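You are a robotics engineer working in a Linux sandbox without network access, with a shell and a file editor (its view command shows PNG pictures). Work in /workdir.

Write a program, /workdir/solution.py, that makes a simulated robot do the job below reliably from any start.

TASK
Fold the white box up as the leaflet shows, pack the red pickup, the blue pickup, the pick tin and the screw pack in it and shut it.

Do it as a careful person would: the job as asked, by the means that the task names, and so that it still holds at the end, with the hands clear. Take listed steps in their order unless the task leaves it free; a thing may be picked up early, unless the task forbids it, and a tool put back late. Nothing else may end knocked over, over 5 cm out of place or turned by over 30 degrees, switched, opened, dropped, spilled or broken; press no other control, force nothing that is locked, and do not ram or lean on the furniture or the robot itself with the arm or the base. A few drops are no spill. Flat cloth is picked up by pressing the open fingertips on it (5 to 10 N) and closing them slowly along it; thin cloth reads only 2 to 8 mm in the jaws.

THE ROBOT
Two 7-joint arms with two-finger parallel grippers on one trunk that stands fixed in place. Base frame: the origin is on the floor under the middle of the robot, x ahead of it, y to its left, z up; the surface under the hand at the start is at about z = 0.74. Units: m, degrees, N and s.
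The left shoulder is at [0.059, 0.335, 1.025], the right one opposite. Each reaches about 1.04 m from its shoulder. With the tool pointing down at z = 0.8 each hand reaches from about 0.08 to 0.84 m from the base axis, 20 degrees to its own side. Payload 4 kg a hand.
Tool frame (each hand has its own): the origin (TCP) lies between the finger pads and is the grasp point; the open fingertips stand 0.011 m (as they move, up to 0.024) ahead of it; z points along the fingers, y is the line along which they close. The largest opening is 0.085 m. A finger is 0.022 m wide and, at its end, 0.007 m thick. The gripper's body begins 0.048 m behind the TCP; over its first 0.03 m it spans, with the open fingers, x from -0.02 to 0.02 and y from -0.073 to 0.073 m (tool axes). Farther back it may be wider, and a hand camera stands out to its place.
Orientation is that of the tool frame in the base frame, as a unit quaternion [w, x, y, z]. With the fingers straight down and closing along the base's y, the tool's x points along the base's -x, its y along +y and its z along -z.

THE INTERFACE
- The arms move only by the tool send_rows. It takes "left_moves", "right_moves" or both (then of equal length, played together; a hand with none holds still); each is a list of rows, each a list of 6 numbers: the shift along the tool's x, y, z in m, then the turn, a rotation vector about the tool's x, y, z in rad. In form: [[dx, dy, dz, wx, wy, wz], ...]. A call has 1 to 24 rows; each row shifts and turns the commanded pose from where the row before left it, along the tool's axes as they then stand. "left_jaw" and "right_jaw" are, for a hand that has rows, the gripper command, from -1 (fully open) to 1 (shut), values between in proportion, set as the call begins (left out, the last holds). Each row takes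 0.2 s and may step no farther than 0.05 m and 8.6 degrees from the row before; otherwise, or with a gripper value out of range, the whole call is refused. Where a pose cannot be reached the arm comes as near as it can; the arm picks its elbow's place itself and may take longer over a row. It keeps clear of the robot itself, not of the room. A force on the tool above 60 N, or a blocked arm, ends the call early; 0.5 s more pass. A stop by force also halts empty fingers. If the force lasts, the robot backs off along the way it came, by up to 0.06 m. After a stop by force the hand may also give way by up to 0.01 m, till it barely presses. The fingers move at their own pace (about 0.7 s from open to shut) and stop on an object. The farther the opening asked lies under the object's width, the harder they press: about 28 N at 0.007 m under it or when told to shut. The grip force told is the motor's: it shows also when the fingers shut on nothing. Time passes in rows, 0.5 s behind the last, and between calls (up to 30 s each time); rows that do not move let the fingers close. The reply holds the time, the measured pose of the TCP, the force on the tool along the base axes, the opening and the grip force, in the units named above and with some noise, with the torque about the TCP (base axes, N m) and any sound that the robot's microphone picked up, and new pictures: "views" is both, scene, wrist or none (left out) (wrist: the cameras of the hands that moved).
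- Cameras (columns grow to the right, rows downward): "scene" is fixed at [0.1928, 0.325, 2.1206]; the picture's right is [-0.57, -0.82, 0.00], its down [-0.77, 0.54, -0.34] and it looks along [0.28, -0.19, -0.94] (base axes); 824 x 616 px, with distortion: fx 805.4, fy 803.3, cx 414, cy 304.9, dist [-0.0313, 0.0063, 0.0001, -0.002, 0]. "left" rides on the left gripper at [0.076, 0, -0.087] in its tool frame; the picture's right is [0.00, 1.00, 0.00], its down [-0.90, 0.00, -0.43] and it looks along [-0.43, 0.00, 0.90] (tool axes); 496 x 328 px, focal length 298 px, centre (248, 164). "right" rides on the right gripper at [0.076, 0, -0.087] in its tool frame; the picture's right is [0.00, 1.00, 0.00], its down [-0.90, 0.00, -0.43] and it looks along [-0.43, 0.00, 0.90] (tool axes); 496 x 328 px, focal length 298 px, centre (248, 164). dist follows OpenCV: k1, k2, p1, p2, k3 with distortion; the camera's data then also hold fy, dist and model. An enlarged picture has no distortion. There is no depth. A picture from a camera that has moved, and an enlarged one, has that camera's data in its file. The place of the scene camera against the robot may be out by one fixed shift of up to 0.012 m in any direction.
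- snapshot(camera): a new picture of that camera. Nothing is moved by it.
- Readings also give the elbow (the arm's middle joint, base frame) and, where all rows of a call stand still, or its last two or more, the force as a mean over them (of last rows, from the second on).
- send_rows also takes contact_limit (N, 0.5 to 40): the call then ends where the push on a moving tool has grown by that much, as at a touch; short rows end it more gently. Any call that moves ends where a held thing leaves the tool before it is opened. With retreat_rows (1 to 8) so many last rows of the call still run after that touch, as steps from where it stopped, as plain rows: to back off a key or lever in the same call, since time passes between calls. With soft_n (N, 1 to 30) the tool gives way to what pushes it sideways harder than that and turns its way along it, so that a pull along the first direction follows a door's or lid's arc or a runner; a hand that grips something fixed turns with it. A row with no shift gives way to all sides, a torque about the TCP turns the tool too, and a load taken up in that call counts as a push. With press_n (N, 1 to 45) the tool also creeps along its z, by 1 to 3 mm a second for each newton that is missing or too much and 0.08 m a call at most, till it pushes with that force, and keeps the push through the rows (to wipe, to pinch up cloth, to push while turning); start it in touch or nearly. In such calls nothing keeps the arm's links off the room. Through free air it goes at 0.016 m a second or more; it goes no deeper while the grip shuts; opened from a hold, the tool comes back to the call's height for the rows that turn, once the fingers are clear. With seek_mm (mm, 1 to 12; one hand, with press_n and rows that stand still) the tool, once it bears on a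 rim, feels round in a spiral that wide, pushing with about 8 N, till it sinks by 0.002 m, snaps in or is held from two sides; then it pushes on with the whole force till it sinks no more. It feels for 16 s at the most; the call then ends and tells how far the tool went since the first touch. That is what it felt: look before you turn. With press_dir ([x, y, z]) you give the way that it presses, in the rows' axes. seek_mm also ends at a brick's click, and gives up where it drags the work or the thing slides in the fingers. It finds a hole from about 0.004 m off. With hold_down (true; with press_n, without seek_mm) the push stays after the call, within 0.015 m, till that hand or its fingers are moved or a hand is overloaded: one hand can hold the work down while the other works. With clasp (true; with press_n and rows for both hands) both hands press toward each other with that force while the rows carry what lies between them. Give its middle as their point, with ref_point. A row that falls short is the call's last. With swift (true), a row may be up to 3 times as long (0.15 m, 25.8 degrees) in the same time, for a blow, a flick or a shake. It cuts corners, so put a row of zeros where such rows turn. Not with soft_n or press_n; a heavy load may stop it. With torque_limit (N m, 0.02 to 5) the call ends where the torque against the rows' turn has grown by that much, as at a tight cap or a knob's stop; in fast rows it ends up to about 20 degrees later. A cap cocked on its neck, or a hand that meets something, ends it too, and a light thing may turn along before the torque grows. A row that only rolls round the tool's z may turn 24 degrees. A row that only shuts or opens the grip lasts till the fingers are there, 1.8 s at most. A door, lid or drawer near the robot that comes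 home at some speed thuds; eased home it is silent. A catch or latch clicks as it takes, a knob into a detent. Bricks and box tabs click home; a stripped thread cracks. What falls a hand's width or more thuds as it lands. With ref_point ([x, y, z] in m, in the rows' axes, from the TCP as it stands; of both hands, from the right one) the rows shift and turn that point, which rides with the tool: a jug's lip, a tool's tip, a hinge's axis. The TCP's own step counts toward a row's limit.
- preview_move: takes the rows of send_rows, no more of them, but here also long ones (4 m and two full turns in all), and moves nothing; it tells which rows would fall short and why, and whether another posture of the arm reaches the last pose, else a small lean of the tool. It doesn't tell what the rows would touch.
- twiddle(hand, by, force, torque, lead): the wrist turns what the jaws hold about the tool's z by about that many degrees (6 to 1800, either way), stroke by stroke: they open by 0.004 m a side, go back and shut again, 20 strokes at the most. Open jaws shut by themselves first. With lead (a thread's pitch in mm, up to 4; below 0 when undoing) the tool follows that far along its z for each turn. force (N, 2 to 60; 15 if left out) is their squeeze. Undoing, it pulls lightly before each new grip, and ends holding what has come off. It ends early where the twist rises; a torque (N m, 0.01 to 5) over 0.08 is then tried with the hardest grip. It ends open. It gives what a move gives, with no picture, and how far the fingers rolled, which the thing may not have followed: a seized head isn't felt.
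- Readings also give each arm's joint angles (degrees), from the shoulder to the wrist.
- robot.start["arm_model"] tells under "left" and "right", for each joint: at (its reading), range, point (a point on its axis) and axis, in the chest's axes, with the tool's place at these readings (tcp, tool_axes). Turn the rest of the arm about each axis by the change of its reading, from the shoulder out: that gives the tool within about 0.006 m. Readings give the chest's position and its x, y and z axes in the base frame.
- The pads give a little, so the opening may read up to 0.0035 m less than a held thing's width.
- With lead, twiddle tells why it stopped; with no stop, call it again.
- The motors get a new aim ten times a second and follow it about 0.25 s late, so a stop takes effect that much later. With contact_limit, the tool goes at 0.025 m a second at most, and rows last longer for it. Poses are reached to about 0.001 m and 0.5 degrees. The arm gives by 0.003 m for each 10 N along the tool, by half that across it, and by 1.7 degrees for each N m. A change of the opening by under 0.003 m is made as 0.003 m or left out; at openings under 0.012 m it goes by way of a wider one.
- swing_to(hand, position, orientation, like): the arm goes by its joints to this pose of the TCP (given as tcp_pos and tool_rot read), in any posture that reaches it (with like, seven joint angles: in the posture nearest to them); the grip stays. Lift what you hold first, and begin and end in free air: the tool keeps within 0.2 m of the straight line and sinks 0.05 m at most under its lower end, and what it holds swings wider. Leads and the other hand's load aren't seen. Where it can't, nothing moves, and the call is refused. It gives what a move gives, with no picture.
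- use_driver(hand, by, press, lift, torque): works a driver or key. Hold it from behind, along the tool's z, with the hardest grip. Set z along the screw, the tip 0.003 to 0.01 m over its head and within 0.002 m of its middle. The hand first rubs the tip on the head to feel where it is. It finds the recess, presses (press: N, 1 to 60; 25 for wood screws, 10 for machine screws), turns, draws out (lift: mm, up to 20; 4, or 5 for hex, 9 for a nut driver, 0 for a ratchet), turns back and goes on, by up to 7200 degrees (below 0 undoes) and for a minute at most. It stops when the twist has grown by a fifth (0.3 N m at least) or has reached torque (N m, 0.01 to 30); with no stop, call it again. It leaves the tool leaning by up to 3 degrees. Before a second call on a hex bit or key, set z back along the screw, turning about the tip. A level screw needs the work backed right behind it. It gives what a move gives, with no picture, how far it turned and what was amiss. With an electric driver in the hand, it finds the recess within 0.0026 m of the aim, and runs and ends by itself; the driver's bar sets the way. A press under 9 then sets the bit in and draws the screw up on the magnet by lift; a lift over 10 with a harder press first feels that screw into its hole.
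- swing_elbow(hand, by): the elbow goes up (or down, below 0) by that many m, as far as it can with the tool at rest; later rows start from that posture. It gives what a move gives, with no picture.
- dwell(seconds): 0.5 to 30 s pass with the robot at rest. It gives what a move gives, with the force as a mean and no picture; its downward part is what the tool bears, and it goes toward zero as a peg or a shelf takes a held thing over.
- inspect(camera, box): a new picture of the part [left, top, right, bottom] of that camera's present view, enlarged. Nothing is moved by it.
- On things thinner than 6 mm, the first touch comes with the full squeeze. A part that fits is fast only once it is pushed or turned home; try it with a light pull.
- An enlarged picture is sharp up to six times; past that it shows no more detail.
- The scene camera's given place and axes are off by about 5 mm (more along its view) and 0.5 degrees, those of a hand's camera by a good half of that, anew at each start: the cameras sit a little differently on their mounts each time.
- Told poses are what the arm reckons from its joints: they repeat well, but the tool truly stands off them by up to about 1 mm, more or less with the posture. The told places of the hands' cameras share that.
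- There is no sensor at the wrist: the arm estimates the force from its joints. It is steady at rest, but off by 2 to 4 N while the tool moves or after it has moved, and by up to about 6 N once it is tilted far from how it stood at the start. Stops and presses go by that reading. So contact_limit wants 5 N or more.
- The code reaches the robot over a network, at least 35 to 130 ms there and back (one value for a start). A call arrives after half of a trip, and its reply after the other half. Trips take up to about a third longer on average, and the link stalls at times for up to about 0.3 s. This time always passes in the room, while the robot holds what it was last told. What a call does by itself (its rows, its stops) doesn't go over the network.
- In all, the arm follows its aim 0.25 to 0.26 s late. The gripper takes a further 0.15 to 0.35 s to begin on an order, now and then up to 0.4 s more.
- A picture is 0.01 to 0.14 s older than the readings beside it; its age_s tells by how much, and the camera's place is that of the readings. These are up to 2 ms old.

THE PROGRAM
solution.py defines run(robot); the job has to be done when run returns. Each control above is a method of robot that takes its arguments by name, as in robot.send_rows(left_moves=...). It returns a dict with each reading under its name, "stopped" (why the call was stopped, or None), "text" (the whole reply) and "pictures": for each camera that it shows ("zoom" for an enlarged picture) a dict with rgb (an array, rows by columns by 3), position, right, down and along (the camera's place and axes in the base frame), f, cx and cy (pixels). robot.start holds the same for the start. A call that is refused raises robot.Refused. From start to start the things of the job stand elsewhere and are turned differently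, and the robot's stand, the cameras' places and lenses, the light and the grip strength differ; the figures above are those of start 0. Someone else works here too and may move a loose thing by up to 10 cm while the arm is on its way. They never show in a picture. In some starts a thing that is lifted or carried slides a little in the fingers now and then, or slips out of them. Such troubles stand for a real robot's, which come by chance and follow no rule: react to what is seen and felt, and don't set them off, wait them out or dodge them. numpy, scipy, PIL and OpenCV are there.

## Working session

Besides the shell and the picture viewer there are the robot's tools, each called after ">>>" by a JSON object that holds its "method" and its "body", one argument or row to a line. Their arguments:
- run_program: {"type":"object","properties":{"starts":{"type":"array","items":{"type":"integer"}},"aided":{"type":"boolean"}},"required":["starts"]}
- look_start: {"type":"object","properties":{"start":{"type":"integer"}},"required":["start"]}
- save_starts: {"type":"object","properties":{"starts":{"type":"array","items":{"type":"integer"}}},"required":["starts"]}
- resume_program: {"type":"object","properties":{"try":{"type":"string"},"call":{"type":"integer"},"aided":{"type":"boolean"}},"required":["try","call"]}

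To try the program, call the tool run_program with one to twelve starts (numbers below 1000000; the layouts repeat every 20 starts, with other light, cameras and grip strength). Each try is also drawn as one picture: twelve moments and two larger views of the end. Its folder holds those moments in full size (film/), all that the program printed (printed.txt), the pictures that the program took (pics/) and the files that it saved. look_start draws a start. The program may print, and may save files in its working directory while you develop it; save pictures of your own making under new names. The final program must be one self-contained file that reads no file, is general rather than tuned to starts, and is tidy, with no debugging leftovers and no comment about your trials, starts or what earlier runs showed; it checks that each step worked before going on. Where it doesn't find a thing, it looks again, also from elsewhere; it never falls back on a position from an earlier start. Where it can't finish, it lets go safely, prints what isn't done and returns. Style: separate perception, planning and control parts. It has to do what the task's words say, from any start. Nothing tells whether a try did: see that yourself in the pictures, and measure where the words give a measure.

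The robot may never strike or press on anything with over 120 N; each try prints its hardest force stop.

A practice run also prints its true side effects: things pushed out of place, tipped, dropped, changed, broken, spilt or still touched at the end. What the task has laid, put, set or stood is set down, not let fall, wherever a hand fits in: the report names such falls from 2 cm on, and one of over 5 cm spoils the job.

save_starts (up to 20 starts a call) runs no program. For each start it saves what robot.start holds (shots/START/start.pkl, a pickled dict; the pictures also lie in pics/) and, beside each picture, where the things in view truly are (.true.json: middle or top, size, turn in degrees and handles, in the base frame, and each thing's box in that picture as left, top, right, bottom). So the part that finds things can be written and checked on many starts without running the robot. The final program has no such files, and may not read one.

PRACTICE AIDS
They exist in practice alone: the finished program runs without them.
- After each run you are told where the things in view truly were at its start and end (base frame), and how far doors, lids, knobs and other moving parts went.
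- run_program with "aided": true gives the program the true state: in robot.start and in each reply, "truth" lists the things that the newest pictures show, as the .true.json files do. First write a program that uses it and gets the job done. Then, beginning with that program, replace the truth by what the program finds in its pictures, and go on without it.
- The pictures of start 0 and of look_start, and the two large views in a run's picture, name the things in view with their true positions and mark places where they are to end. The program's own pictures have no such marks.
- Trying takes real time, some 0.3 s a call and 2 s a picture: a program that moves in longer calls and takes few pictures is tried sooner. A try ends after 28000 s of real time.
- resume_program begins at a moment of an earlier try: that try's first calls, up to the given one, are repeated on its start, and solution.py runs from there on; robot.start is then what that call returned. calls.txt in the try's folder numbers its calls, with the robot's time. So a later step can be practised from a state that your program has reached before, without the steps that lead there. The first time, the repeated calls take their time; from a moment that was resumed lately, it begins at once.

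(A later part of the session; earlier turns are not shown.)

```bash
cd /workdir && cat src/p2_planning.py
```

```text
# --------------------------------------------------------------------------------------------
# Planning: where the box and the things go
# --------------------------------------------------------------------------------------------

SHOULDERS = {'left': np.array([59.0, 335.0, 285.0]), 'right': np.array([59.0, -335.0, 285.0])}
LEAST_STRETCH, MOST_STRETCH = 262.0, 718.0


def stretch(hand, frame):
    """The distance from the shoulder to the wrist with the tool at this pose."""
    return norm(apply(frame, (0, 0, -WRIST)) - SHOULDERS[hand])


def strain(hand, frame):
    """By how much a pose lies outside the arm's easy reach."""
    distance = stretch(hand, frame)
    return max(0, distance - MOST_STRETCH, LEAST_STRETCH - distance)


class ArmModel:
    """The joints of one arm, in the bench frame."""

    def __init__(self, start, hand):
        model = start['arm_model'][hand]
        chest = pose(np.transpose(start['chest axes']), np.array(start['chest position']) * 1000 - (0, 0, BENCH_HEIGHT))
        self.points = apply(chest, np.array(model['point']) * 1000)
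        self.axes = np.array(model['axis']) @ chest[:3, :3].T
        self.rest = np.array(model['at'])
        self.limits = np.array(model['range']).T + [[4], [-4]]
        self.tool = chest @ pose(np.transpose(model['tool_axes']), np.array(model['tcp']) * 1000)

    def tool_at(self, joints):
        frame = np.eye(4)
        for point, axis, angle in zip(self.points, self.axes, joints - self.rest):
            frame = frame @ turn(point, axis, angle)
        return frame @ self.tool

    def upright_posture(self, goal, joints):
        """Joint angles near these that reach the goal with the elbow straight up."""
        def errors(trial):
            way, swing = difference(goal, self.tool_at(trial))
            return np.r_[way, 300 * swing, 0.1 * trial[2]]

        return least_squares(errors, np.clip(joints, *self.limits + [[1], [-1]]), bounds=self.limits, max_nfev=40).x


def hand_gap(first, first_opening, second, second_opening):
    """The least distance between the two grippers; below 0 they overlap."""
    if norm(apply(first, (0, 0, -160)) - apply(second, (0, 0, -160))) > 420:
        return 50.0
    gaps = []
    for frame, own, other in ((inv(second) @ first, first_opening, second_opening),
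                              (inv(first) @ second, second_opening, first_opening)):
        points, blocks = apply(frame, gripper_skin(own))[:, None], gripper_blocks(other)
        outside = np.maximum(blocks[:, :, 0] - points, points - blocks[:, :, 1])
        gaps.append(np.where(outside.max(2) > 0, norm(np.maximum(outside, 0), axis=2), outside.max(2)).min())
    return min(gaps)


def patch(x0, x1, y0, y1):
    return np.array([(x0, y0), (x1, y0), (x1, y1), (x0, y1)], float)


def rim(polygons, spacing=12):
    """Points along the edges of these polygons."""
    return raised(np.concatenate([np.linspace(a, b, int(norm(b - a) / spacing) + 2) for polygon in map(np.array, polygons)
                                  for a, b in zip(polygon, np.roll(polygon, -1, 0))]))


BLANK_RIM = rim([panel.outline for panel in PANELS.values()])
FINGER_LANES = rim([patch(130, 174, -25, 25), patch(-174, -130, -25, 25), patch(-16, 16, -210, -170)])
TRAY_RIM = rim([patch(-88, 88, -78, 78)])
LID_RIM = rim([PANELS[name].outline for name in ('back', 'near_wing', 'far_wing', 'flap')])
DRAG_SPOT = 30.0


def slide_path(start, end, pivot=(0, DRAG_SPOT, 0), steps=6):
    """Poses of the box as it slides over the bench, turning about `pivot`."""
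    swing = wrapped(yaw_of(end) - yaw_of(start))
    path = []
    for share in np.linspace(0, 1, steps + 1):
        rotation = rz(yaw_of(start) + share * swing)
        point = (1 - share) * apply(start, pivot) + share * apply(end, pivot)
        path.append(pose(rotation, point - rotation @ pivot))
    return path


def item_distance(name, frame):
    return BENCH.distance(BENCH.drawn([apply(frame, raised(item_outline(name)))]))


def swept_by_blank(start, site):
    return np.concatenate([apply(frame, BLANK_RIM) for frame in slide_path(start, site)[1:]] + [apply(site, FINGER_LANES)])


def choose_folding_site(bench, blank, items):
    """Where to fold the tray, square to the robot, and which things lie in the way to it."""
    distances = {name: item_distance(name, frame) for name, frame in items.items()}
    farthest = [tool((-60, 0, 27), attitude()), tool((0, -70, 40), attitude())]
    options = []
    for x in np.arange(bench.front + 150, bench.front + 230, 8):
        for y in blank[1, 3] + np.arange(-120, 61, 10):
            site = level_pose(x, y, 0)
            swept = swept_by_blank(blank, site)
            room = BENCH.at(bench.room, swept)
            leeway = np.minimum(BENCH.at(bench.room, apply(blank, BLANK_RIM)), 8)
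            slid, lanes = room[:-len(FINGER_LANES)].reshape(-1, len(BLANK_RIM)), room[-len(FINGER_LANES):]
            in_way = [name for name in items if BENCH.at(distances[name], swept).min() < 9]
            cost = (0.4 * norm(site[:2, 3] - blank[:2, 3]) + 60 * len(in_way)
                    + 30 * np.maximum(leeway - slid, 0).max() + 8 * max(0, 16 - lanes.min())
                    + 20 * sum(strain('right', site @ frame) for frame in farthest)
                    + 5 * max(0, y + 430 - bench.wall) + 1.5 * max(0, y - 215) + 0.5 * max(0, 420 - x))
            options.append((cost, site, in_way))
    return min(options, key=lambda option: option[0])[1:]


def choose_packing_site(bench, tray, items):
    """Where the finished tray slides to, so that both hands have room and reach for the rest."""
    distances = [item_distance(name, frame) for name, frame in items.items()]
    far_room = rim([patch(0, 165, -80, 300)])
    options = []
    for x in tray[0, 3] + np.arange(-80, 61, 10):
        for y in tray[1, 3] + np.arange(-100, 1, 10):
            site = level_pose(x, y, 0)
            walls, lid = apply(site, TRAY_RIM), apply(site, LID_RIM)
            places = [site @ tool((*kind.place[:2], 5), attitude()) for kind in ITEMS.values()]
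            cost = (0.2 * norm(site[:2, 3] - tray[:2, 3]) + 0.3 * abs(x - 470) + 0.3 * max(0, y - 120)
                    + 10 * max(0, bench.front + 100 - x) + 3 * max(0, y + 490 - bench.wall)
                    + 5 * max(0, 30 - BENCH.at(bench.room, walls).min())
                    + 10 * max(0, 12 - BENCH.at(bench.room, lid).min())
                    + 3 * max(0, 10 - BENCH.at(bench.headroom, apply(site, far_room)).min())
                    + sum(6 * max(0, 42 - BENCH.at(d, walls).min()) + 10 * max(0, 12 - BENCH.at(d, lid).min()) for d in distances)
                    + 10 * max(strain('right', frame) for frame in places))
            options.append((cost, site))
    return min(options, key=lambda option: option[0])[1]


def choose_parking(bench, name, items, keep_clear):
    """A free spot for a thing, near where it is and within easy reach of the right hand."""
    taken = BENCH.distance(BENCH.drawn([cv2.convexHull(points[:, :2].astype(np.float32))[:, 0] for points in keep_clear]))
    room = np.minimum(bench.room, taken - 15)
    for other, frame in items.items():
        if other != name:
            room = np.minimum(room, item_distance(other, frame))
    outline = rim([item_outline(name)])
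    reach = norm(BENCH.points - SHOULDERS['right'][:2], axis=2)
    usable = (reach > 330) & (reach < 670) & (BENCH.points[..., 0] > bench.front + 60) & (room > 35)
    options = []
    for spot in BENCH.points[::3, ::3][usable[::3, ::3]]:
        for yaw in (yaw_of(items[name]), 0):
            frame = level_pose(*spot, yaw)
            points = apply(frame, outline)
            cost = (0.3 * norm(spot - items[name][:2, 3]) + 8 * max(0, 32 - BENCH.at(room, points).min())
                    + 2 * max(0, 80 - BENCH.at(bench.headroom, points).min()))
            options.append((cost, frame))
    if not options:
        raise Trouble(f'there is no free spot for the {name}')
    return min(options, key=lambda option: option[0])[1]


Grasp = namedtuple('Grasp', 'item rotation pitch opening')
GRASP_HEIGHT = 4.0


def grasp_pose(name, grasp, frame, roll=True):
    """The tool's pose for a thing at `frame`. Once gripped, the thing lies square between the pads."""
    rotation = grasp.rotation if roll else ry(grasp.pitch) @ DOWN
    lowest = HALF_FINGER * abs(rotation[2, 0]) + (grasp.opening / 2 + 7) * abs(rotation[2, 1])
    return frame @ tool((0, 0, GRASP_HEIGHT + lowest), rotation, ITEMS[name].width)


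def choose_grasp(name, frame, obstacles):
    """How the right hand takes a thing across its width; `obstacles` are (distance map, height) pairs.

    The tool stays upright unless reach or room call for a lean.
    """
    kind = ITEMS[name]
    turns = range(0, 360, 30) if kind.length == kind.width else (0, 180)
    options = []
    for opening in (kind.width + 22, kind.width + 12):
        skin = gripper_skin(opening, 10)
        for spin in turns:
            item = frame @ pose(rz(spin))
            for pitch in (0, -12, 12, -24, 24, -36, 36):
                for roll in (0, -6, 6, -12, 12):
                    grasp = Grasp(item, ry(pitch) @ rx(roll) @ DOWN, pitch, opening)
                    target = grasp_pose(name, grasp, item)
                    points = apply(target, skin)
                    room = min([BENCH.at(distance, points[points[:, 2] < height]).min() for distance, height in obstacles])
                    cost = (40 * bool(pitch or roll) + abs(pitch) + 5 * abs(roll) + 20 * strain('right', target)
                            + 20 * max(0, 7 - room) + (kind.width + 22 - opening)
                            + 5 * max(0, 35 - abs(wrapped(yaw_of(item) - bearing('right', target))))
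                            + 0.03 * abs(wrapped(yaw_of(item) + 60)))
                    options.append((cost, grasp))
    return min(options, key=lambda option: option[0])[1]


def bearing(hand, frame):
    """The direction from the shoulder to the wrist; with this spin the last joint is at its limit."""
    x, y, _ = apply(frame, (0, 0, -WRIST)) - SHOULDERS[hand]
    return np.degrees(np.arctan2(y, x))


# --------------------------------------------------------------------------------------------
# Planning: tool paths
# --------------------------------------------------------------------------------------------

def blend(start, end, share):
    """A pose between two others, with the fingertip on a straight line."""
    rotation = start[:3, :3] @ Rotation.from_rotvec(difference(start, end)[1] * share).as_matrix()
    return tool((1 - share) * apply(start, (0, 0, TIP)) + share * apply(end, (0, 0, TIP)), rotation)


def spin_of(hand, frame):
    """The tool's spin in the bench frame, counted so that the last joint never passes its limit."""
    axis = np.cross(frame[:3, 2], (0, 0, -1))
    upright = frame[:3, :3]
    if norm(axis) > 1e-6:
        upright = rot(axis, np.degrees(np.arctan2(norm(axis), -frame[2, 2]))) @ upright
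    spin = np.degrees(np.arctan2(-upright[1, 0], -upright[0, 0]))
    return (spin + 30) % 360 - 30 if hand == 'left' else (spin - bearing(hand, frame)) % 360 - 360 + bearing(hand, frame)


def transit(hand, start, goal, height):
    """Up till the fingertip is at `height`, across, and down to the goal; in the bench frame."""
    tips = [apply(frame, (0, 0, TIP))[2] for frame in (start, goal)]
    height = max(height, min(tips))
    above_start, above_goal = (shift(z=max(0, height - z)) @ frame for z, frame in zip(tips, (start, goal)))
    spin = spin_of(hand, goal) - spin_of(hand, start)
    unspun = above_goal @ pose(rz(spin))
    across = [blend(above_start, unspun, share) @ pose(rz(-spin * share)) for share in (0.25, 0.5, 0.75, 1)]
    return [above_start, *across, goal]


def look_pose(target, distance, spin, tilt=0):
    """The tool's pose with its camera aimed at `target`, `tilt` off the vertical."""
    camera = rz(spin) @ ry(-tilt)
    rotation = camera @ ry(CAMERA_PITCH) @ DOWN
    return pose(rotation, np.asarray(target, float) + camera @ (0, 0, distance) - rotation @ CAMERA_PLACE)


def backed_off(frame, distance):
    return frame @ shift(z=-distance)


def finger_reach(rotation, direction):
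    """How far the end of the shut fingers stands out from their tip along a direction."""
    corners = [(x, y * half, -back) for x in (-HALF_FINGER, HALF_FINGER) for y in (-1, 1)
               for half, back in ((7, 0), (11.5, 5), (11.5, 20))]
    return (np.array(corners) @ rotation.T @ direction).max()


HOLD_ATTITUDE = {'left': attitude(90, 40, 90), 'right': attitude(-90, 40, -90)}
HOLD_HEIGHT = 9.5


def hold_pose(hand, spot, above=0):
    """Shut fingers that lean to their own side and touch the box's floor."""
    return tool((*spot, HOLD_HEIGHT + above), HOLD_ATTITUDE[hand])


def side_finger(sign, x, z):
    return tool((sign * x, 0, z), attitude())


def side_arc(sign, edge, z, angle, squeeze):
    """The finger, pressed `squeeze` into the flat side's edge, lifts it by friction."""
    radius = SIDE_HEIGHT - squeeze
    return side_finger(sign, edge - SIDE_HEIGHT + radius * cosd(angle), z + radius * sind(angle))


def side_sweep(sign, z, angles):
    """The finger gets under the raised side and sweeps it over, well past upright."""
    path = []
    for angle in angles:
        x = SIDE_HINGE + HALF_CARD * sind(angle) + HALF_FINGER
        if angle < 90:
            x += SIDE_HEIGHT * cosd(angle) - np.interp(angle, (15, 40, 80), (10, 8, 0))
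            height = max(z + 2, HALF_CARD + SIDE_HEIGHT * sind(angle) - 13)
        else:
            x += 36 * cosd(angle)
            height = HALF_CARD + 36 * sind(angle) - HALF_CARD * cosd(angle)
        path.append(side_finger(sign, x, height))
    return path


def ear_finger(name, side_angle, angle, rotation, gap=0):
    """The fingertip on the outer face of an ear that stands at `angle`."""
    end, part, _ = name.split('_')
    frame = folded(name, **{f'{end}_side': side_angle, name: angle})
    way = 1 if part == 'back' else -1
    inward = frame[:3, 2]
    point = apply(frame, (ENDS[end] * (SIDE_HINGE + 27), way * (EAR_HINGE + 40), HALF_CARD))
    return tool(point - inward * (HALF_CARD + gap + finger_reach(rotation, inward)), rotation)


def front_arc(z, angle, squeeze):
    """The upright finger on the edge of the inner wall, at an angle about the front wall's hinge."""
    radius = FRONT_HINGE - INNER_EDGE - squeeze
    return tool((0, FRONT_HINGE - HALF_FINGER - radius * cosd(angle), z + radius * sind(angle)), attitude(-90))


def front_finger(y, z, lean):
    """The leading corner of a finger that leans away from the box."""
    return tool((0, y, z), attitude(-90, lean, -90), offset=(HALF_FINGER, 0))


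def front_sweep(angle, lean, radius=83):
    return front_finger(FRONT_HINGE - radius * cosd(angle), HALF_CARD + radius * sind(angle), lean)


def roller(y, z, opening, lean=0):
    """The end of the inner finger of the open gripper."""
    return tool((0, y, z), attitude(0, lean, -90), opening, (0, opening / 2 + 3.5), 3.5)


ROLL_OPENING = 46
ROLL_STAGES = (   # angles of the front wall, its top and the inner wall; the finger's place on the inner wall; its lean
    (48, 24, 3, 39, 25), (60, 30, 5, 39, 25), (72, 34, 6, 39, 20), (80, 38, 8, 39, 15), (88, 40, 8, 39, 10),
    (88, 55, 12, 39, 5), (88, 70, 14, 38, 0), (88, 80, 14, 37, 0), (88, 85, 22, 36, 0), (88, 85, 34, 36, 0),
    (88, 85, 46, 35, 0))


def roll_path():
    """One finger raises the front wall and rolls the inner wall over the ears."""
    path = []
    for front, top, inner, along, lean in ROLL_STAGES:
        _, y, z = apply(folded('inner', front=front, top=top, inner=inner), (0, INNER_HINGE - along, HALF_CARD - 5))
        path.append(roller(y - 1.5, z, ROLL_OPENING, lean))
    return path


ROLL_PINCHES = (   # opening, height and lean; as the hand rights itself, the inner finger lifts the tabs over the floor
    (36, 26, -4), (28, 22, -8), (22, 20, -12), (18, 22, -9), (14, 24, -6), (0, 25, -3), (0, 25, 0))


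def roll_pinch(opening, z, lean):
    """The fingers on both faces of the doubled front wall."""
    opening = max(opening, 12)
    return roller(FRONT_HINGE + opening + 0.4 * lean, z, opening, lean)


TRAY_GRIP = tool((-SIDE_HINGE, -6, 23), attitude(-90, 41, -90))
SCOOP_OPENING = 50
PINCHES = {   # where the left hand pinches each of the lid's flaps from its top edge: x, y, depth, skew
    'near_wing': (-107, 251.5, 20, 10), 'far_wing': (107, 251.5, 20, -10), 'flap': (20, FLAP_EDGE, 24, 0)}


def pinch_pose(name, share=1.0):
    """The pinch in the frame of the flat blank, with that share of its skew."""
    x, y, depth, skew = PINCHES[name]
    return tool((x, y, HALF_CARD), rz(skew * share) @ rx(90), depth=depth)


def tray_tilt(back, tilt):
    """The tray tipped on its front edge to lift a flat lid off the bench; it sinks back as the lid rises."""
    return turn((0, FRONT_HINGE - HALF_CARD, 0), (1, 0, 0), tilt * np.clip((50 - back) / 35, 0, 1))


def scoop_pose(name, back, tilt, gap=0):
    """The open left hand with its rear finger behind the top edge of the lid."""
    x, y, depth, _ = PINCHES[name]
    edge = apply(tray_tilt(back, tilt) @ folded('back', back=back), (x, y, HALF_CARD))
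    rotation = rx(max(back, 70)) @ pinch_pose(name, np.clip(back / 70, 0, 1))[:3, :3]
    return tool(edge + (0, gap, 0), rotation, offset=(0, -SCOOP_OPENING / 2), depth=depth)


def lid_frame(swing):
    """The lid, swung by so much from lying flat: first with the back wall, then on its own hinge."""
    return folded('lid', back=min(swing, 90), lid=max(swing - 90, 0))


LID_OPENING = 75


def lid_raiser(swing, gap=0):
    """The left hand's near finger behind the top edge of the lid."""
    if swing <= 90:
        point = apply(lid_frame(swing), (47, FLAP_HINGE + HALF_CARD, 0)) + (0, gap, -15)
    else:
        point = apply(lid_frame(swing), (47, 254, 0))
    return tool(point, attitude(270), LID_OPENING, (-HALF_FINGER, -LID_OPENING / 2))


def lid_clasp(swing, x):
    """The left hand with one finger on the lid and the other on the far wing, at `x`."""
    on_lid = apply(lid_frame(swing), (0, 252, 0))
    span = apply(lid_frame(swing), (0, 234, 29.5)) - on_lid
    span[0] = np.sqrt(LID_OPENING ** 2 - span @ span)
    on_lid[0] = x - span[0]
    across = unit(span)
    ahead = unit(across * across[2] - (0, 0, 1))
    return tool(on_lid, np.c_[np.cross(across, ahead), across, ahead], LID_OPENING, (-HALF_FINGER, -LID_OPENING / 2))


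def wing_finger(swing, x):
    """The right hand's fingertip on the near wing, at `-x`."""
    return tool(apply(lid_frame(swing), (-x, 228, 26.5)), ry(-12) @ attitude(0, 25, -90), offset=(-HALF_FINGER, 0))


def front_stop(y, z=22):
    return tool((0, y, z), attitude(-90, 30, -90), offset=(HALF_FINGER, 0))


def back_stop(y, z=25):
    return tool((0, y, z), attitude(270, 15, 90), offset=(-HALF_FINGER, 0))


def on_flap(angle):
    """A point on the outer face of the tuck flap, in the frame of the flat lid."""
    return apply(folded('flap', flap=angle), (0, FLAP_HINGE + 23, 0))


TUCK_ANGLE = 113
TUCK_SPAN = on_flap(TUCK_ANGLE) - (0, FLAP_HINGE - 30, 0)
TUCK_OPENING = norm(TUCK_SPAN)


def tucker(swing, flap):
    """The right hand astride the flap's fold: one finger bends the flap in, the other lies on the lid."""
    across = unit(TUCK_SPAN)
    ahead = np.cross((-1, 0, 0), across)
    way = np.sign(ahead[2])
    rotation = np.c_[(-1, 0, 0), way * across, way * ahead]
    return lid_frame(swing) @ tool(on_flap(flap), rotation, TUCK_OPENING, (0, way * TUCK_OPENING / 2))


def lid_presser(swing, gap=0):
    return tool(apply(lid_frame(swing), (0, 252, -gap)), attitude(-90, 20, -90), offset=(-HALF_FINGER, 0))
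```

```bash
cd /workdir && cat src/p3_control.py src/aid.py
```

```text
# --------------------------------------------------------------------------------------------
# Control: moving the arms
# --------------------------------------------------------------------------------------------

class Arms:
    """Sends tool paths to the robot. Poses are given in `frame`, which is a pose on the bench."""

    MOST_ROWS = 24
    MOST_TURN = 8.0

    def __init__(self, robot):
        self.robot = robot
        self.reading = robot.start
        self.frame = np.eye(4)
        self.aims = {hand: tool_pose(self.reading, hand) for hand in HANDS}
        self.models = {hand: ArmModel(robot.start, hand) for hand in HANDS}
        self.clicks = 0

    def aim(self, hand):
        return inv(self.frame) @ self.aims[hand]

    def tip(self, hand):
        return apply(inv(self.frame) @ tool_pose(self.reading, hand), (0, 0, TIP))

    def width(self, hand):
        return self.reading[f'{hand}_width'] * 1000

    def force(self, hand):
        return self.frame[:3, :3].T @ self.reading[f'{hand}_wrist_force']

    def squeeze(self, hand):
        return self.reading[f'{hand}_finger_force']

    def take(self, reading):
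        self.reading = reading
        self.clicks += sum(line.count('click') for line in reading['text'].splitlines() if 'heard' in line)

    def wait(self, seconds):
        self.take(self.robot.dwell(seconds=seconds))

    def grip(self, hand, opening):
        self.move({hand: [self.aim(hand)] * 2}, openings={hand: opening})

    def nudge(self, hand, x=0, y=0, z=0, **options):
        return self.move({hand: shift(x, y, z) @ self.aim(hand)}, **options)

    def withdraw(self, hand, distance):
        self.move({hand: backed_off(self.aim(hand), distance)}, step=20)

    def move(self, paths, step=40, openings=None, touch=None):
        """Follow a pose or a list of poses with each hand named. True if it ended at a touch of `touch` N."""
        paths = {hand: [self.frame @ frame for frame in np.reshape(path, (-1, 4, 4))] for hand, path in paths.items()}
        rows = self._rows(paths, step)
        if not self._hands_clear(rows, openings or {}):
            raise Trouble('the hands would run into each other')
        return self._play(rows, openings or {}, touch)

    def travel(self, goals, height, openings=None):
        """Go to these poses through the air, one hand after the other, with the fingertips at `height` or above."""
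        openings = openings or {}
        paths = {hand: transit(hand, self.aims[hand], self.frame @ goal, height) for hand, goal in goals.items()}
        for order in (list(paths), list(paths)[::-1]):
            plan = {hand: [self.aims[hand]] * (len(paths[hand]) * place) + paths[hand] for place, hand in enumerate(order)}
            if self._hands_clear(self._rows(plan, 45), openings, 10):
                break
        else:
            raise Trouble("the hands are in each other's way")
        for hand in order:
            jaws = {hand: openings[hand]} if hand in openings else {}
            path = paths[hand]
            if hand == 'left':
                if norm(path[0][:3, 3] - self.aims[hand][:3, 3]) > 1:
                    self._play(self._rows({hand: path[:1]}, 45), {}, None)
                self._swing(hand, path[1:-1])
                path = path[-1:]
            self._play(self._rows({hand: path}, 45), jaws, None)

    def _swing(self, hand, path):
        """Go by the joints with the elbow up; left to itself, it strays toward the wall beside the bench."""
        way, swing = difference(self.aims[hand], path[-1])
        stride = 1 if norm(way) > 300 or norm(swing) > 1.7 else 2 if norm(way) > 150 or norm(swing) > 0.6 else 4
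        joints = np.array(self.reading[f'{hand}_joint angles'])
        for index, frame in enumerate(path, 1):
            joints = self.models[hand].upright_posture(frame, joints)
            if index % stride == 0:
                x, y, z, w = Rotation.from_matrix(frame[:3, :3]).as_quat()
                self.take(self.robot.swing_to(hand=hand, position=((frame[:3, 3] + (0, 0, BENCH_HEIGHT)) / 1000).tolist(),
                                              orientation=[w, x, y, z], like=joints.tolist()))
                if self.reading['stopped']:
                    self._resume_from_stop({}, 0)
                    raise Trouble(f"the arm was stopped ({self.reading['stopped']})")
                self.aims[hand] = frame

    def _rows(self, paths, step):
        """Both hands' paths cut into equally many short steps, beginning with their present aims."""
        rows = {hand: [self.aims[hand]] for hand in paths}
        for index in range(max(map(len, paths.values()))):
            legs = {hand: (rows[hand][-1], path[min(index, len(path) - 1)]) for hand, path in paths.items()}
            count = max(max(norm(way) / step, np.degrees(norm(swing)) / self.MOST_TURN)
                        for way, swing in (difference(*leg) for leg in legs.values()))
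            count = max(1, int(np.ceil(count - 1e-6)))
            for hand, leg in legs.items():
                rows[hand] += [blend(*leg, (k + 1) / count) for k in range(count)]
        return rows

    def _hands_clear(self, rows, openings, margin=-3):
        count = len(next(iter(rows.values())))
        gaps = []
        for index in sorted({0, *range(count - 1, 0, -max(1, count // 16))}):
            state = [(rows[hand][index] if hand in rows else tool_pose(self.reading, hand),
                      openings.get(hand, self.width(hand))) for hand in HANDS]
            gaps.append(hand_gap(*state[0], *state[1]))
        return min(gaps) >= min(margin, gaps[0] - 3, max(gaps[-1], 0) - 3)

    def _play(self, rows, openings, touch):
        count = len(next(iter(rows.values()))) - 1
        done = 0
        while done < count:
            last = min(count, done + self.MOST_ROWS)
            call = {f'{hand}_jaw': float(np.clip(1 - 2 * opening / FULL_OPENING, -1, 1)) for hand, opening in openings.items()}
            for hand, frames in rows.items():
                frames = [self.aims[hand]] + frames[done + 1:last + 1]
                call[f'{hand}_moves'] = [np.concatenate(difference(a, b)) * (1e-3, 1e-3, 1e-3, 1, 1, 1)
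                                         for a, b in zip(frames, frames[1:])]
                call[f'{hand}_moves'] = np.array(call[f'{hand}_moves']).tolist()
            if touch:
                call['contact_limit'] = touch
            self.take(self.robot.send_rows(**call))
            reason = self.reading['stopped']
            if not reason:
                self.aims.update({hand: frames[last] for hand, frames in rows.items()})
                self._check_tracking(rows)
                done = last
                continue
            number = re.search(r'row (\d+)', reason)
            done = min(last, done + int(number.group(1))) if number else last
            self._resume_from_stop(rows, done)
            if 'held thing' in reason:
                continue
            if touch and 'changed' in reason:
                return True
            raise Trouble(f'the arm was stopped ({reason})')
        return False

    def _resume_from_stop(self, rows, row):
        """A stop takes both hands' aims back to about where the hands are."""
        for hand in HANDS:
            here = tool_pose(self.reading, hand)
            if hand in rows:
                start, end = rows[hand][row - 1:row + 1]
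                way = end[:3, 3] - start[:3, 3]
                if norm(way) > 0.1:
                    here = blend(start, end, (here[:3, 3] - start[:3, 3]) @ way / (way @ way))
            self.aims[hand] = here

    def _check_tracking(self, hands):
        for hand in hands:
            way, swing = difference(self.aims[hand], tool_pose(self.reading, hand))
            if norm(way) > 30 or np.degrees(norm(swing)) > 7:
                self.aims[hand] = tool_pose(self.reading, hand)
                raise Trouble(f'the {hand} hand cannot follow its path')

    def touch_down(self, hand, depth):
        """Lower the fingertips till they touch something; their height then, or None."""
        return self.tip(hand)[2] if self.nudge(hand, z=-depth, step=2, touch=6) else None

    def press_down(self, hand, contact, force):
        """Push on what the fingers touch at the pose `contact`; the push stays till the hand is moved."""
        depth = force / 4.5
        for _ in range(2):
            self.move({hand: shift(z=-depth) @ contact}, step=4)
            depth = np.clip(depth * force / max(self.force(hand)[2], 6), 3, 24)
        self.move({hand: shift(z=-depth) @ contact}, step=4)

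    def lift_off(self, hand, height=45):
        self.nudge(hand, z=height, step=10)
        self.aims[hand] = tool_pose(self.reading, hand)


# ---------------- development overlay ----------------
import pickle, builtins, sys, traceback, time, copy
np.set_printoptions(suppress=True, linewidth=220, precision=1)
def log(*a):
    with open('log.txt','a') as f: builtins.print(*a,file=f)
TN={'near_side':'left side','far_side':'right side','near_front_ear':'left front ear','far_front_ear':'right front ear','near_back_ear':'left back ear','far_back_ear':'right back ear',
    'front':'front wall','top':'wall top','inner':'inner wall','back':'back wall','lid':'lid','flap':'lid flap','near_wing':'left lid wing','far_wing':'right lid wing'}
SHORT=dict(zip(TN,'ns fs nfe ffe nbe fbe fr top in bk lid fl nw fw'.split()))
fmt=lambda v:'['+' '.join(f'{x:.1f}' for x in v)+']'
fm0=lambda v:'['+' '.join(f'{x:.0f}' for x in v)+']'
CALLS={}
class Spy:
    def __init__(s,robot): s.robot=robot; s.start=robot.start; s.Refused=robot.Refused; s.truth={}; s.fresh={}; s.n=N0; s.note(robot.start)
    def note(s,r):
        if r.get('truth'): s.fresh={t['name']:t for t in r['truth']}; s.truth.update(s.fresh)
    def __getattr__(s,name):
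        f=getattr(s.robot,name)
        def call(**k):
            j=s.job
            if j.carton: CALLS[s.n]=(s.step,pickle.dumps((j.carton.__dict__,j.items,j.arms.frame,j.arms.aims)))
            r=f(**k); s.n+=1; s.note(r); return r
        return call
    def angles(s): return {k:s.fresh['white box '+v]['now'] for k,v in TN.items() if 'white box '+v in s.fresh}
    def frame(s):
        b=s.truth['white box']; A=[(0,0)]; B=[b['centre'][:2]]; ang={k:s.truth['white box '+v]['now'] for k,v in TN.items() if 'white box '+v in s.truth}
        for k,v in TN.items():
            t=s.fresh.get('white box '+v)
            if t and 'white box' in s.fresh and (k in('near_side','far_side','front','back') or (k in('lid','flap') and abs(ang['back'])<2)): A.append(PANELS[k].pivot[:2]); B.append(t['pivot'][:2])
        A=np.array(A,float); B=np.array(B)*1000; a=A-A.mean(0); c=B-B.mean(0)
        yaw=b['yaw'] if len(A)<3 else np.clip(np.degrees(np.arctan2((a[:,0]*c[:,1]-a[:,1]*c[:,0]).sum(),(a*c).sum())),b['yaw']-.5,b['yaw']+.5)
        return level_pose(*(B.mean(0)-rz(yaw)[:2,:2]@A.mean(0)),yaw)
def caller():
    f=sys._getframe()
    while f and f.f_code.co_name!='experiment' and not (isinstance(f.f_locals.get('self'),Job) and f.f_code.co_name not in('view','look','measure','hold_floor')): f=f.f_back
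    return f'{f.f_code.co_name}:{f.f_lineno}' if f else ''
_play=Arms._play
def play(s,rows,openings,touch):
    try: return _play(s,rows,openings,touch)
    finally:
        r=s.reading; out=[]
        for h in rows:
            e=s.tip(h)-apply(s.aim(h),(0,0,TIP)); q=r[h+'_joint angles']
            out.append(f"{h[0]} {fmt(s.tip(h))} e{fm0(e)} F{fm0(s.force(h))} w{s.width(h):.0f}"+(f" g{s.squeeze(h):.0f}" if s.squeeze(h)>3 and s.width(h)>1 else '')+f" s{stretch(h,s.aims[h]):.0f} J{q[2]:.0f},{q[5]:.0f},{q[6]:.0f}"+(f" E{r['left_elbow'][1]:.2f}" if h=='left' else ''))
        ang=s.robot.angles() if hasattr(s.robot,'angles') else {}
        old=getattr(s,'ang',{}); ch={k:v for k,v in ang.items() if abs(v-old.get(k,0))>2.5}; s.ang={**old,**ch}
        log(s.robot.n,caller(),' | '.join(out),'STOP '+re.sub(r'stopped in|the force on the tool','',r['stopped'])[:70] if r['stopped'] else '',*[l[:60] for l in r['text'].split('\n') if 'heard' in l],*[f'{SHORT[k]}={v:.0f}' for k,v in ch.items()])
Arms._play=play
_sw=Arms._swing
def sw(s,hand,path):
    t=s.reading['time_s']; _sw(s,hand,path); r=s.reading
    if VERBOSE: log(s.robot.n,'swing',fm0(r[hand+'_joint angles']),f"E{r['left_elbow'][1]:.2f} {r['time_s']-t:.1f}s")
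Arms._swing=sw; VERBOSE=False
_hg=hand_gap; GAPS=[]
def hand_gap(*a): GAPS.append(_hg(*a)); return GAPS[-1]
_hc=Arms._hands_clear
def hc(s,*a):
    GAPS.clear(); r=_hc(s,*a)
    if not r or min(GAPS)<3: log('  GAP',caller(),r,fm0(GAPS))
    return r
Arms._hands_clear=hc
_view=Job.view; RECORD=[]
def view(s,hand):
    v=_view(s,hand); v.tag=f'{s.robot.n:03d}_{caller().split(":")[0]}'; v.hand=hand; v.truth=s.robot.fresh
    v.reading={k:x for k,x in s.arms.reading.items() if k not in('pictures','truth')}
    pic=dict(v.picture); pic['rgb']=cv2.imencode('.png',pic['rgb'])[1]
    ok='white box' in s.robot.fresh
    with open('views.pkl','ab') as f: pickle.dump(dict(tag=v.tag,hand=hand,picture=pic,reading=v.reading,truth=v.truth,frame=s.robot.frame() if ok else None,angles=s.robot.angles(),
        guess=None if s.carton is None else (s.carton.frame,dict(s.carton.angles)),mount=s.cameras[hand].mount,wood=s.cameras[hand].wood),f)
    return v
Job.view=view
def state(s): return ' '.join(f'{SHORT[k]}={v:.0f}' for k,v in s.items() if abs(v)>2.5)
def pstr(F): return fmt([*F[:2,3],yaw_of(F)])
_fit=Job.fit
def fit(s,views,hinges):
    before=s.carton.frame; known='white box' in s.robot.fresh
    if not TRUTH:
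        r=_fit(s,views,hinges)
        log('  FIT',views[0].tag,'moved',pstr(inv(before)@s.carton.frame),' '.join(f'{SHORT[k]}={s.carton.angles[k]:.0f}' for k in hinges),*(['err',pstr(inv(s.robot.frame())@s.carton.frame),'true',state(s.robot.angles())] if known else []))
        return r
    if known: s.carton.frame=s.robot.frame()
    s.carton.angles.update(s.robot.angles())
    log('  FIT',views[0].tag,pstr(s.carton.frame),'moved',pstr(inv(before)@s.carton.frame),state(s.carton.angles)); return True
Job.fit=fit
if TRUTH:
    def calibrate(s,views): s.carton.frame=s.robot.frame()
    Job.calibrate=calibrate
for _n in('choose_folding_site','choose_packing_site','choose_parking'):
    def _w(f=globals()[_n],n=_n):
        def g(*a):
            r=f(*a); log('  PLAN',n,*((pstr(r[0]),r[1],'from',pstr(a[1]),'front',a[0].front,'wall',a[0].wall) if isinstance(r,tuple) else (pstr(r),))); return r
        return g
    globals()[_n]=_w()
def run(robot):
    if RESUME: robot.start['pictures']={h:{'rgb':np.full((9,9,3),99,np.uint8)} for h in HANDS}
    spy=Spy(robot); job=Job(spy); spy.job=job; t0=time.time()
    if RESUME:
        job.cameras,job.bench,job.carton,job.items,job.arms.frame,job.arms.aims=RESUME
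        job.cameras={h:Camera.__new__(Camera) for h in HANDS}
        for h in HANDS: job.cameras[h].__dict__=RESUME[0][h]
        job.bench=Bench.__new__(Bench); job.bench.__dict__=RESUME[1]; job.carton=Carton(None); job.carton.__dict__=RESUME[2]
    else:
        pickle.dump({k:v for k,v in robot.start.items() if k!='pictures'}|{'pictures':{h:robot.start['pictures'][h] for h in HANDS}},open('start.pkl','wb'))
    for i,(name,step) in enumerate(job.steps()):
        if i<FIRST or i>LAST: continue
        spy.step=i
        if EXPERIMENT and i==FIRST: step=lambda:EXPERIMENT(job)
        log('STEP',i,name,'call',spy.n,f't={job.arms.reading["time_s"]:.0f} real={time.time()-t0:.0f}')
        if job.bench: pickle.dump((spy.n,({h:c.__dict__ for h,c in job.cameras.items()},job.bench.__dict__,job.carton.__dict__,job.items,job.arms.frame,job.arms.aims)),open(f'state{i}.pkl','wb'))
        try: step()
        except Exception as e:
            log('FAIL',i,repr(e)[:300],[(f.name,f.lineno) for f in traceback.extract_tb(e.__traceback__)][1:-1]); builtins.print('FAIL',i,repr(e)[:200])
            if not isinstance(e,Trouble): log(traceback.format_exc()[-900:])
            break
    else: builtins.print('DONE')
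    CALLS[spy.n]=(spy.step,pickle.dumps((job.carton.__dict__,job.items,job.arms.frame,job.arms.aims))); pickle.dump(CALLS,open('calls.pkl','wb'))
    log('END call',spy.n,f't={job.arms.reading["time_s"]:.0f} real={time.time()-t0:.0f}',state(spy.angles()))
```

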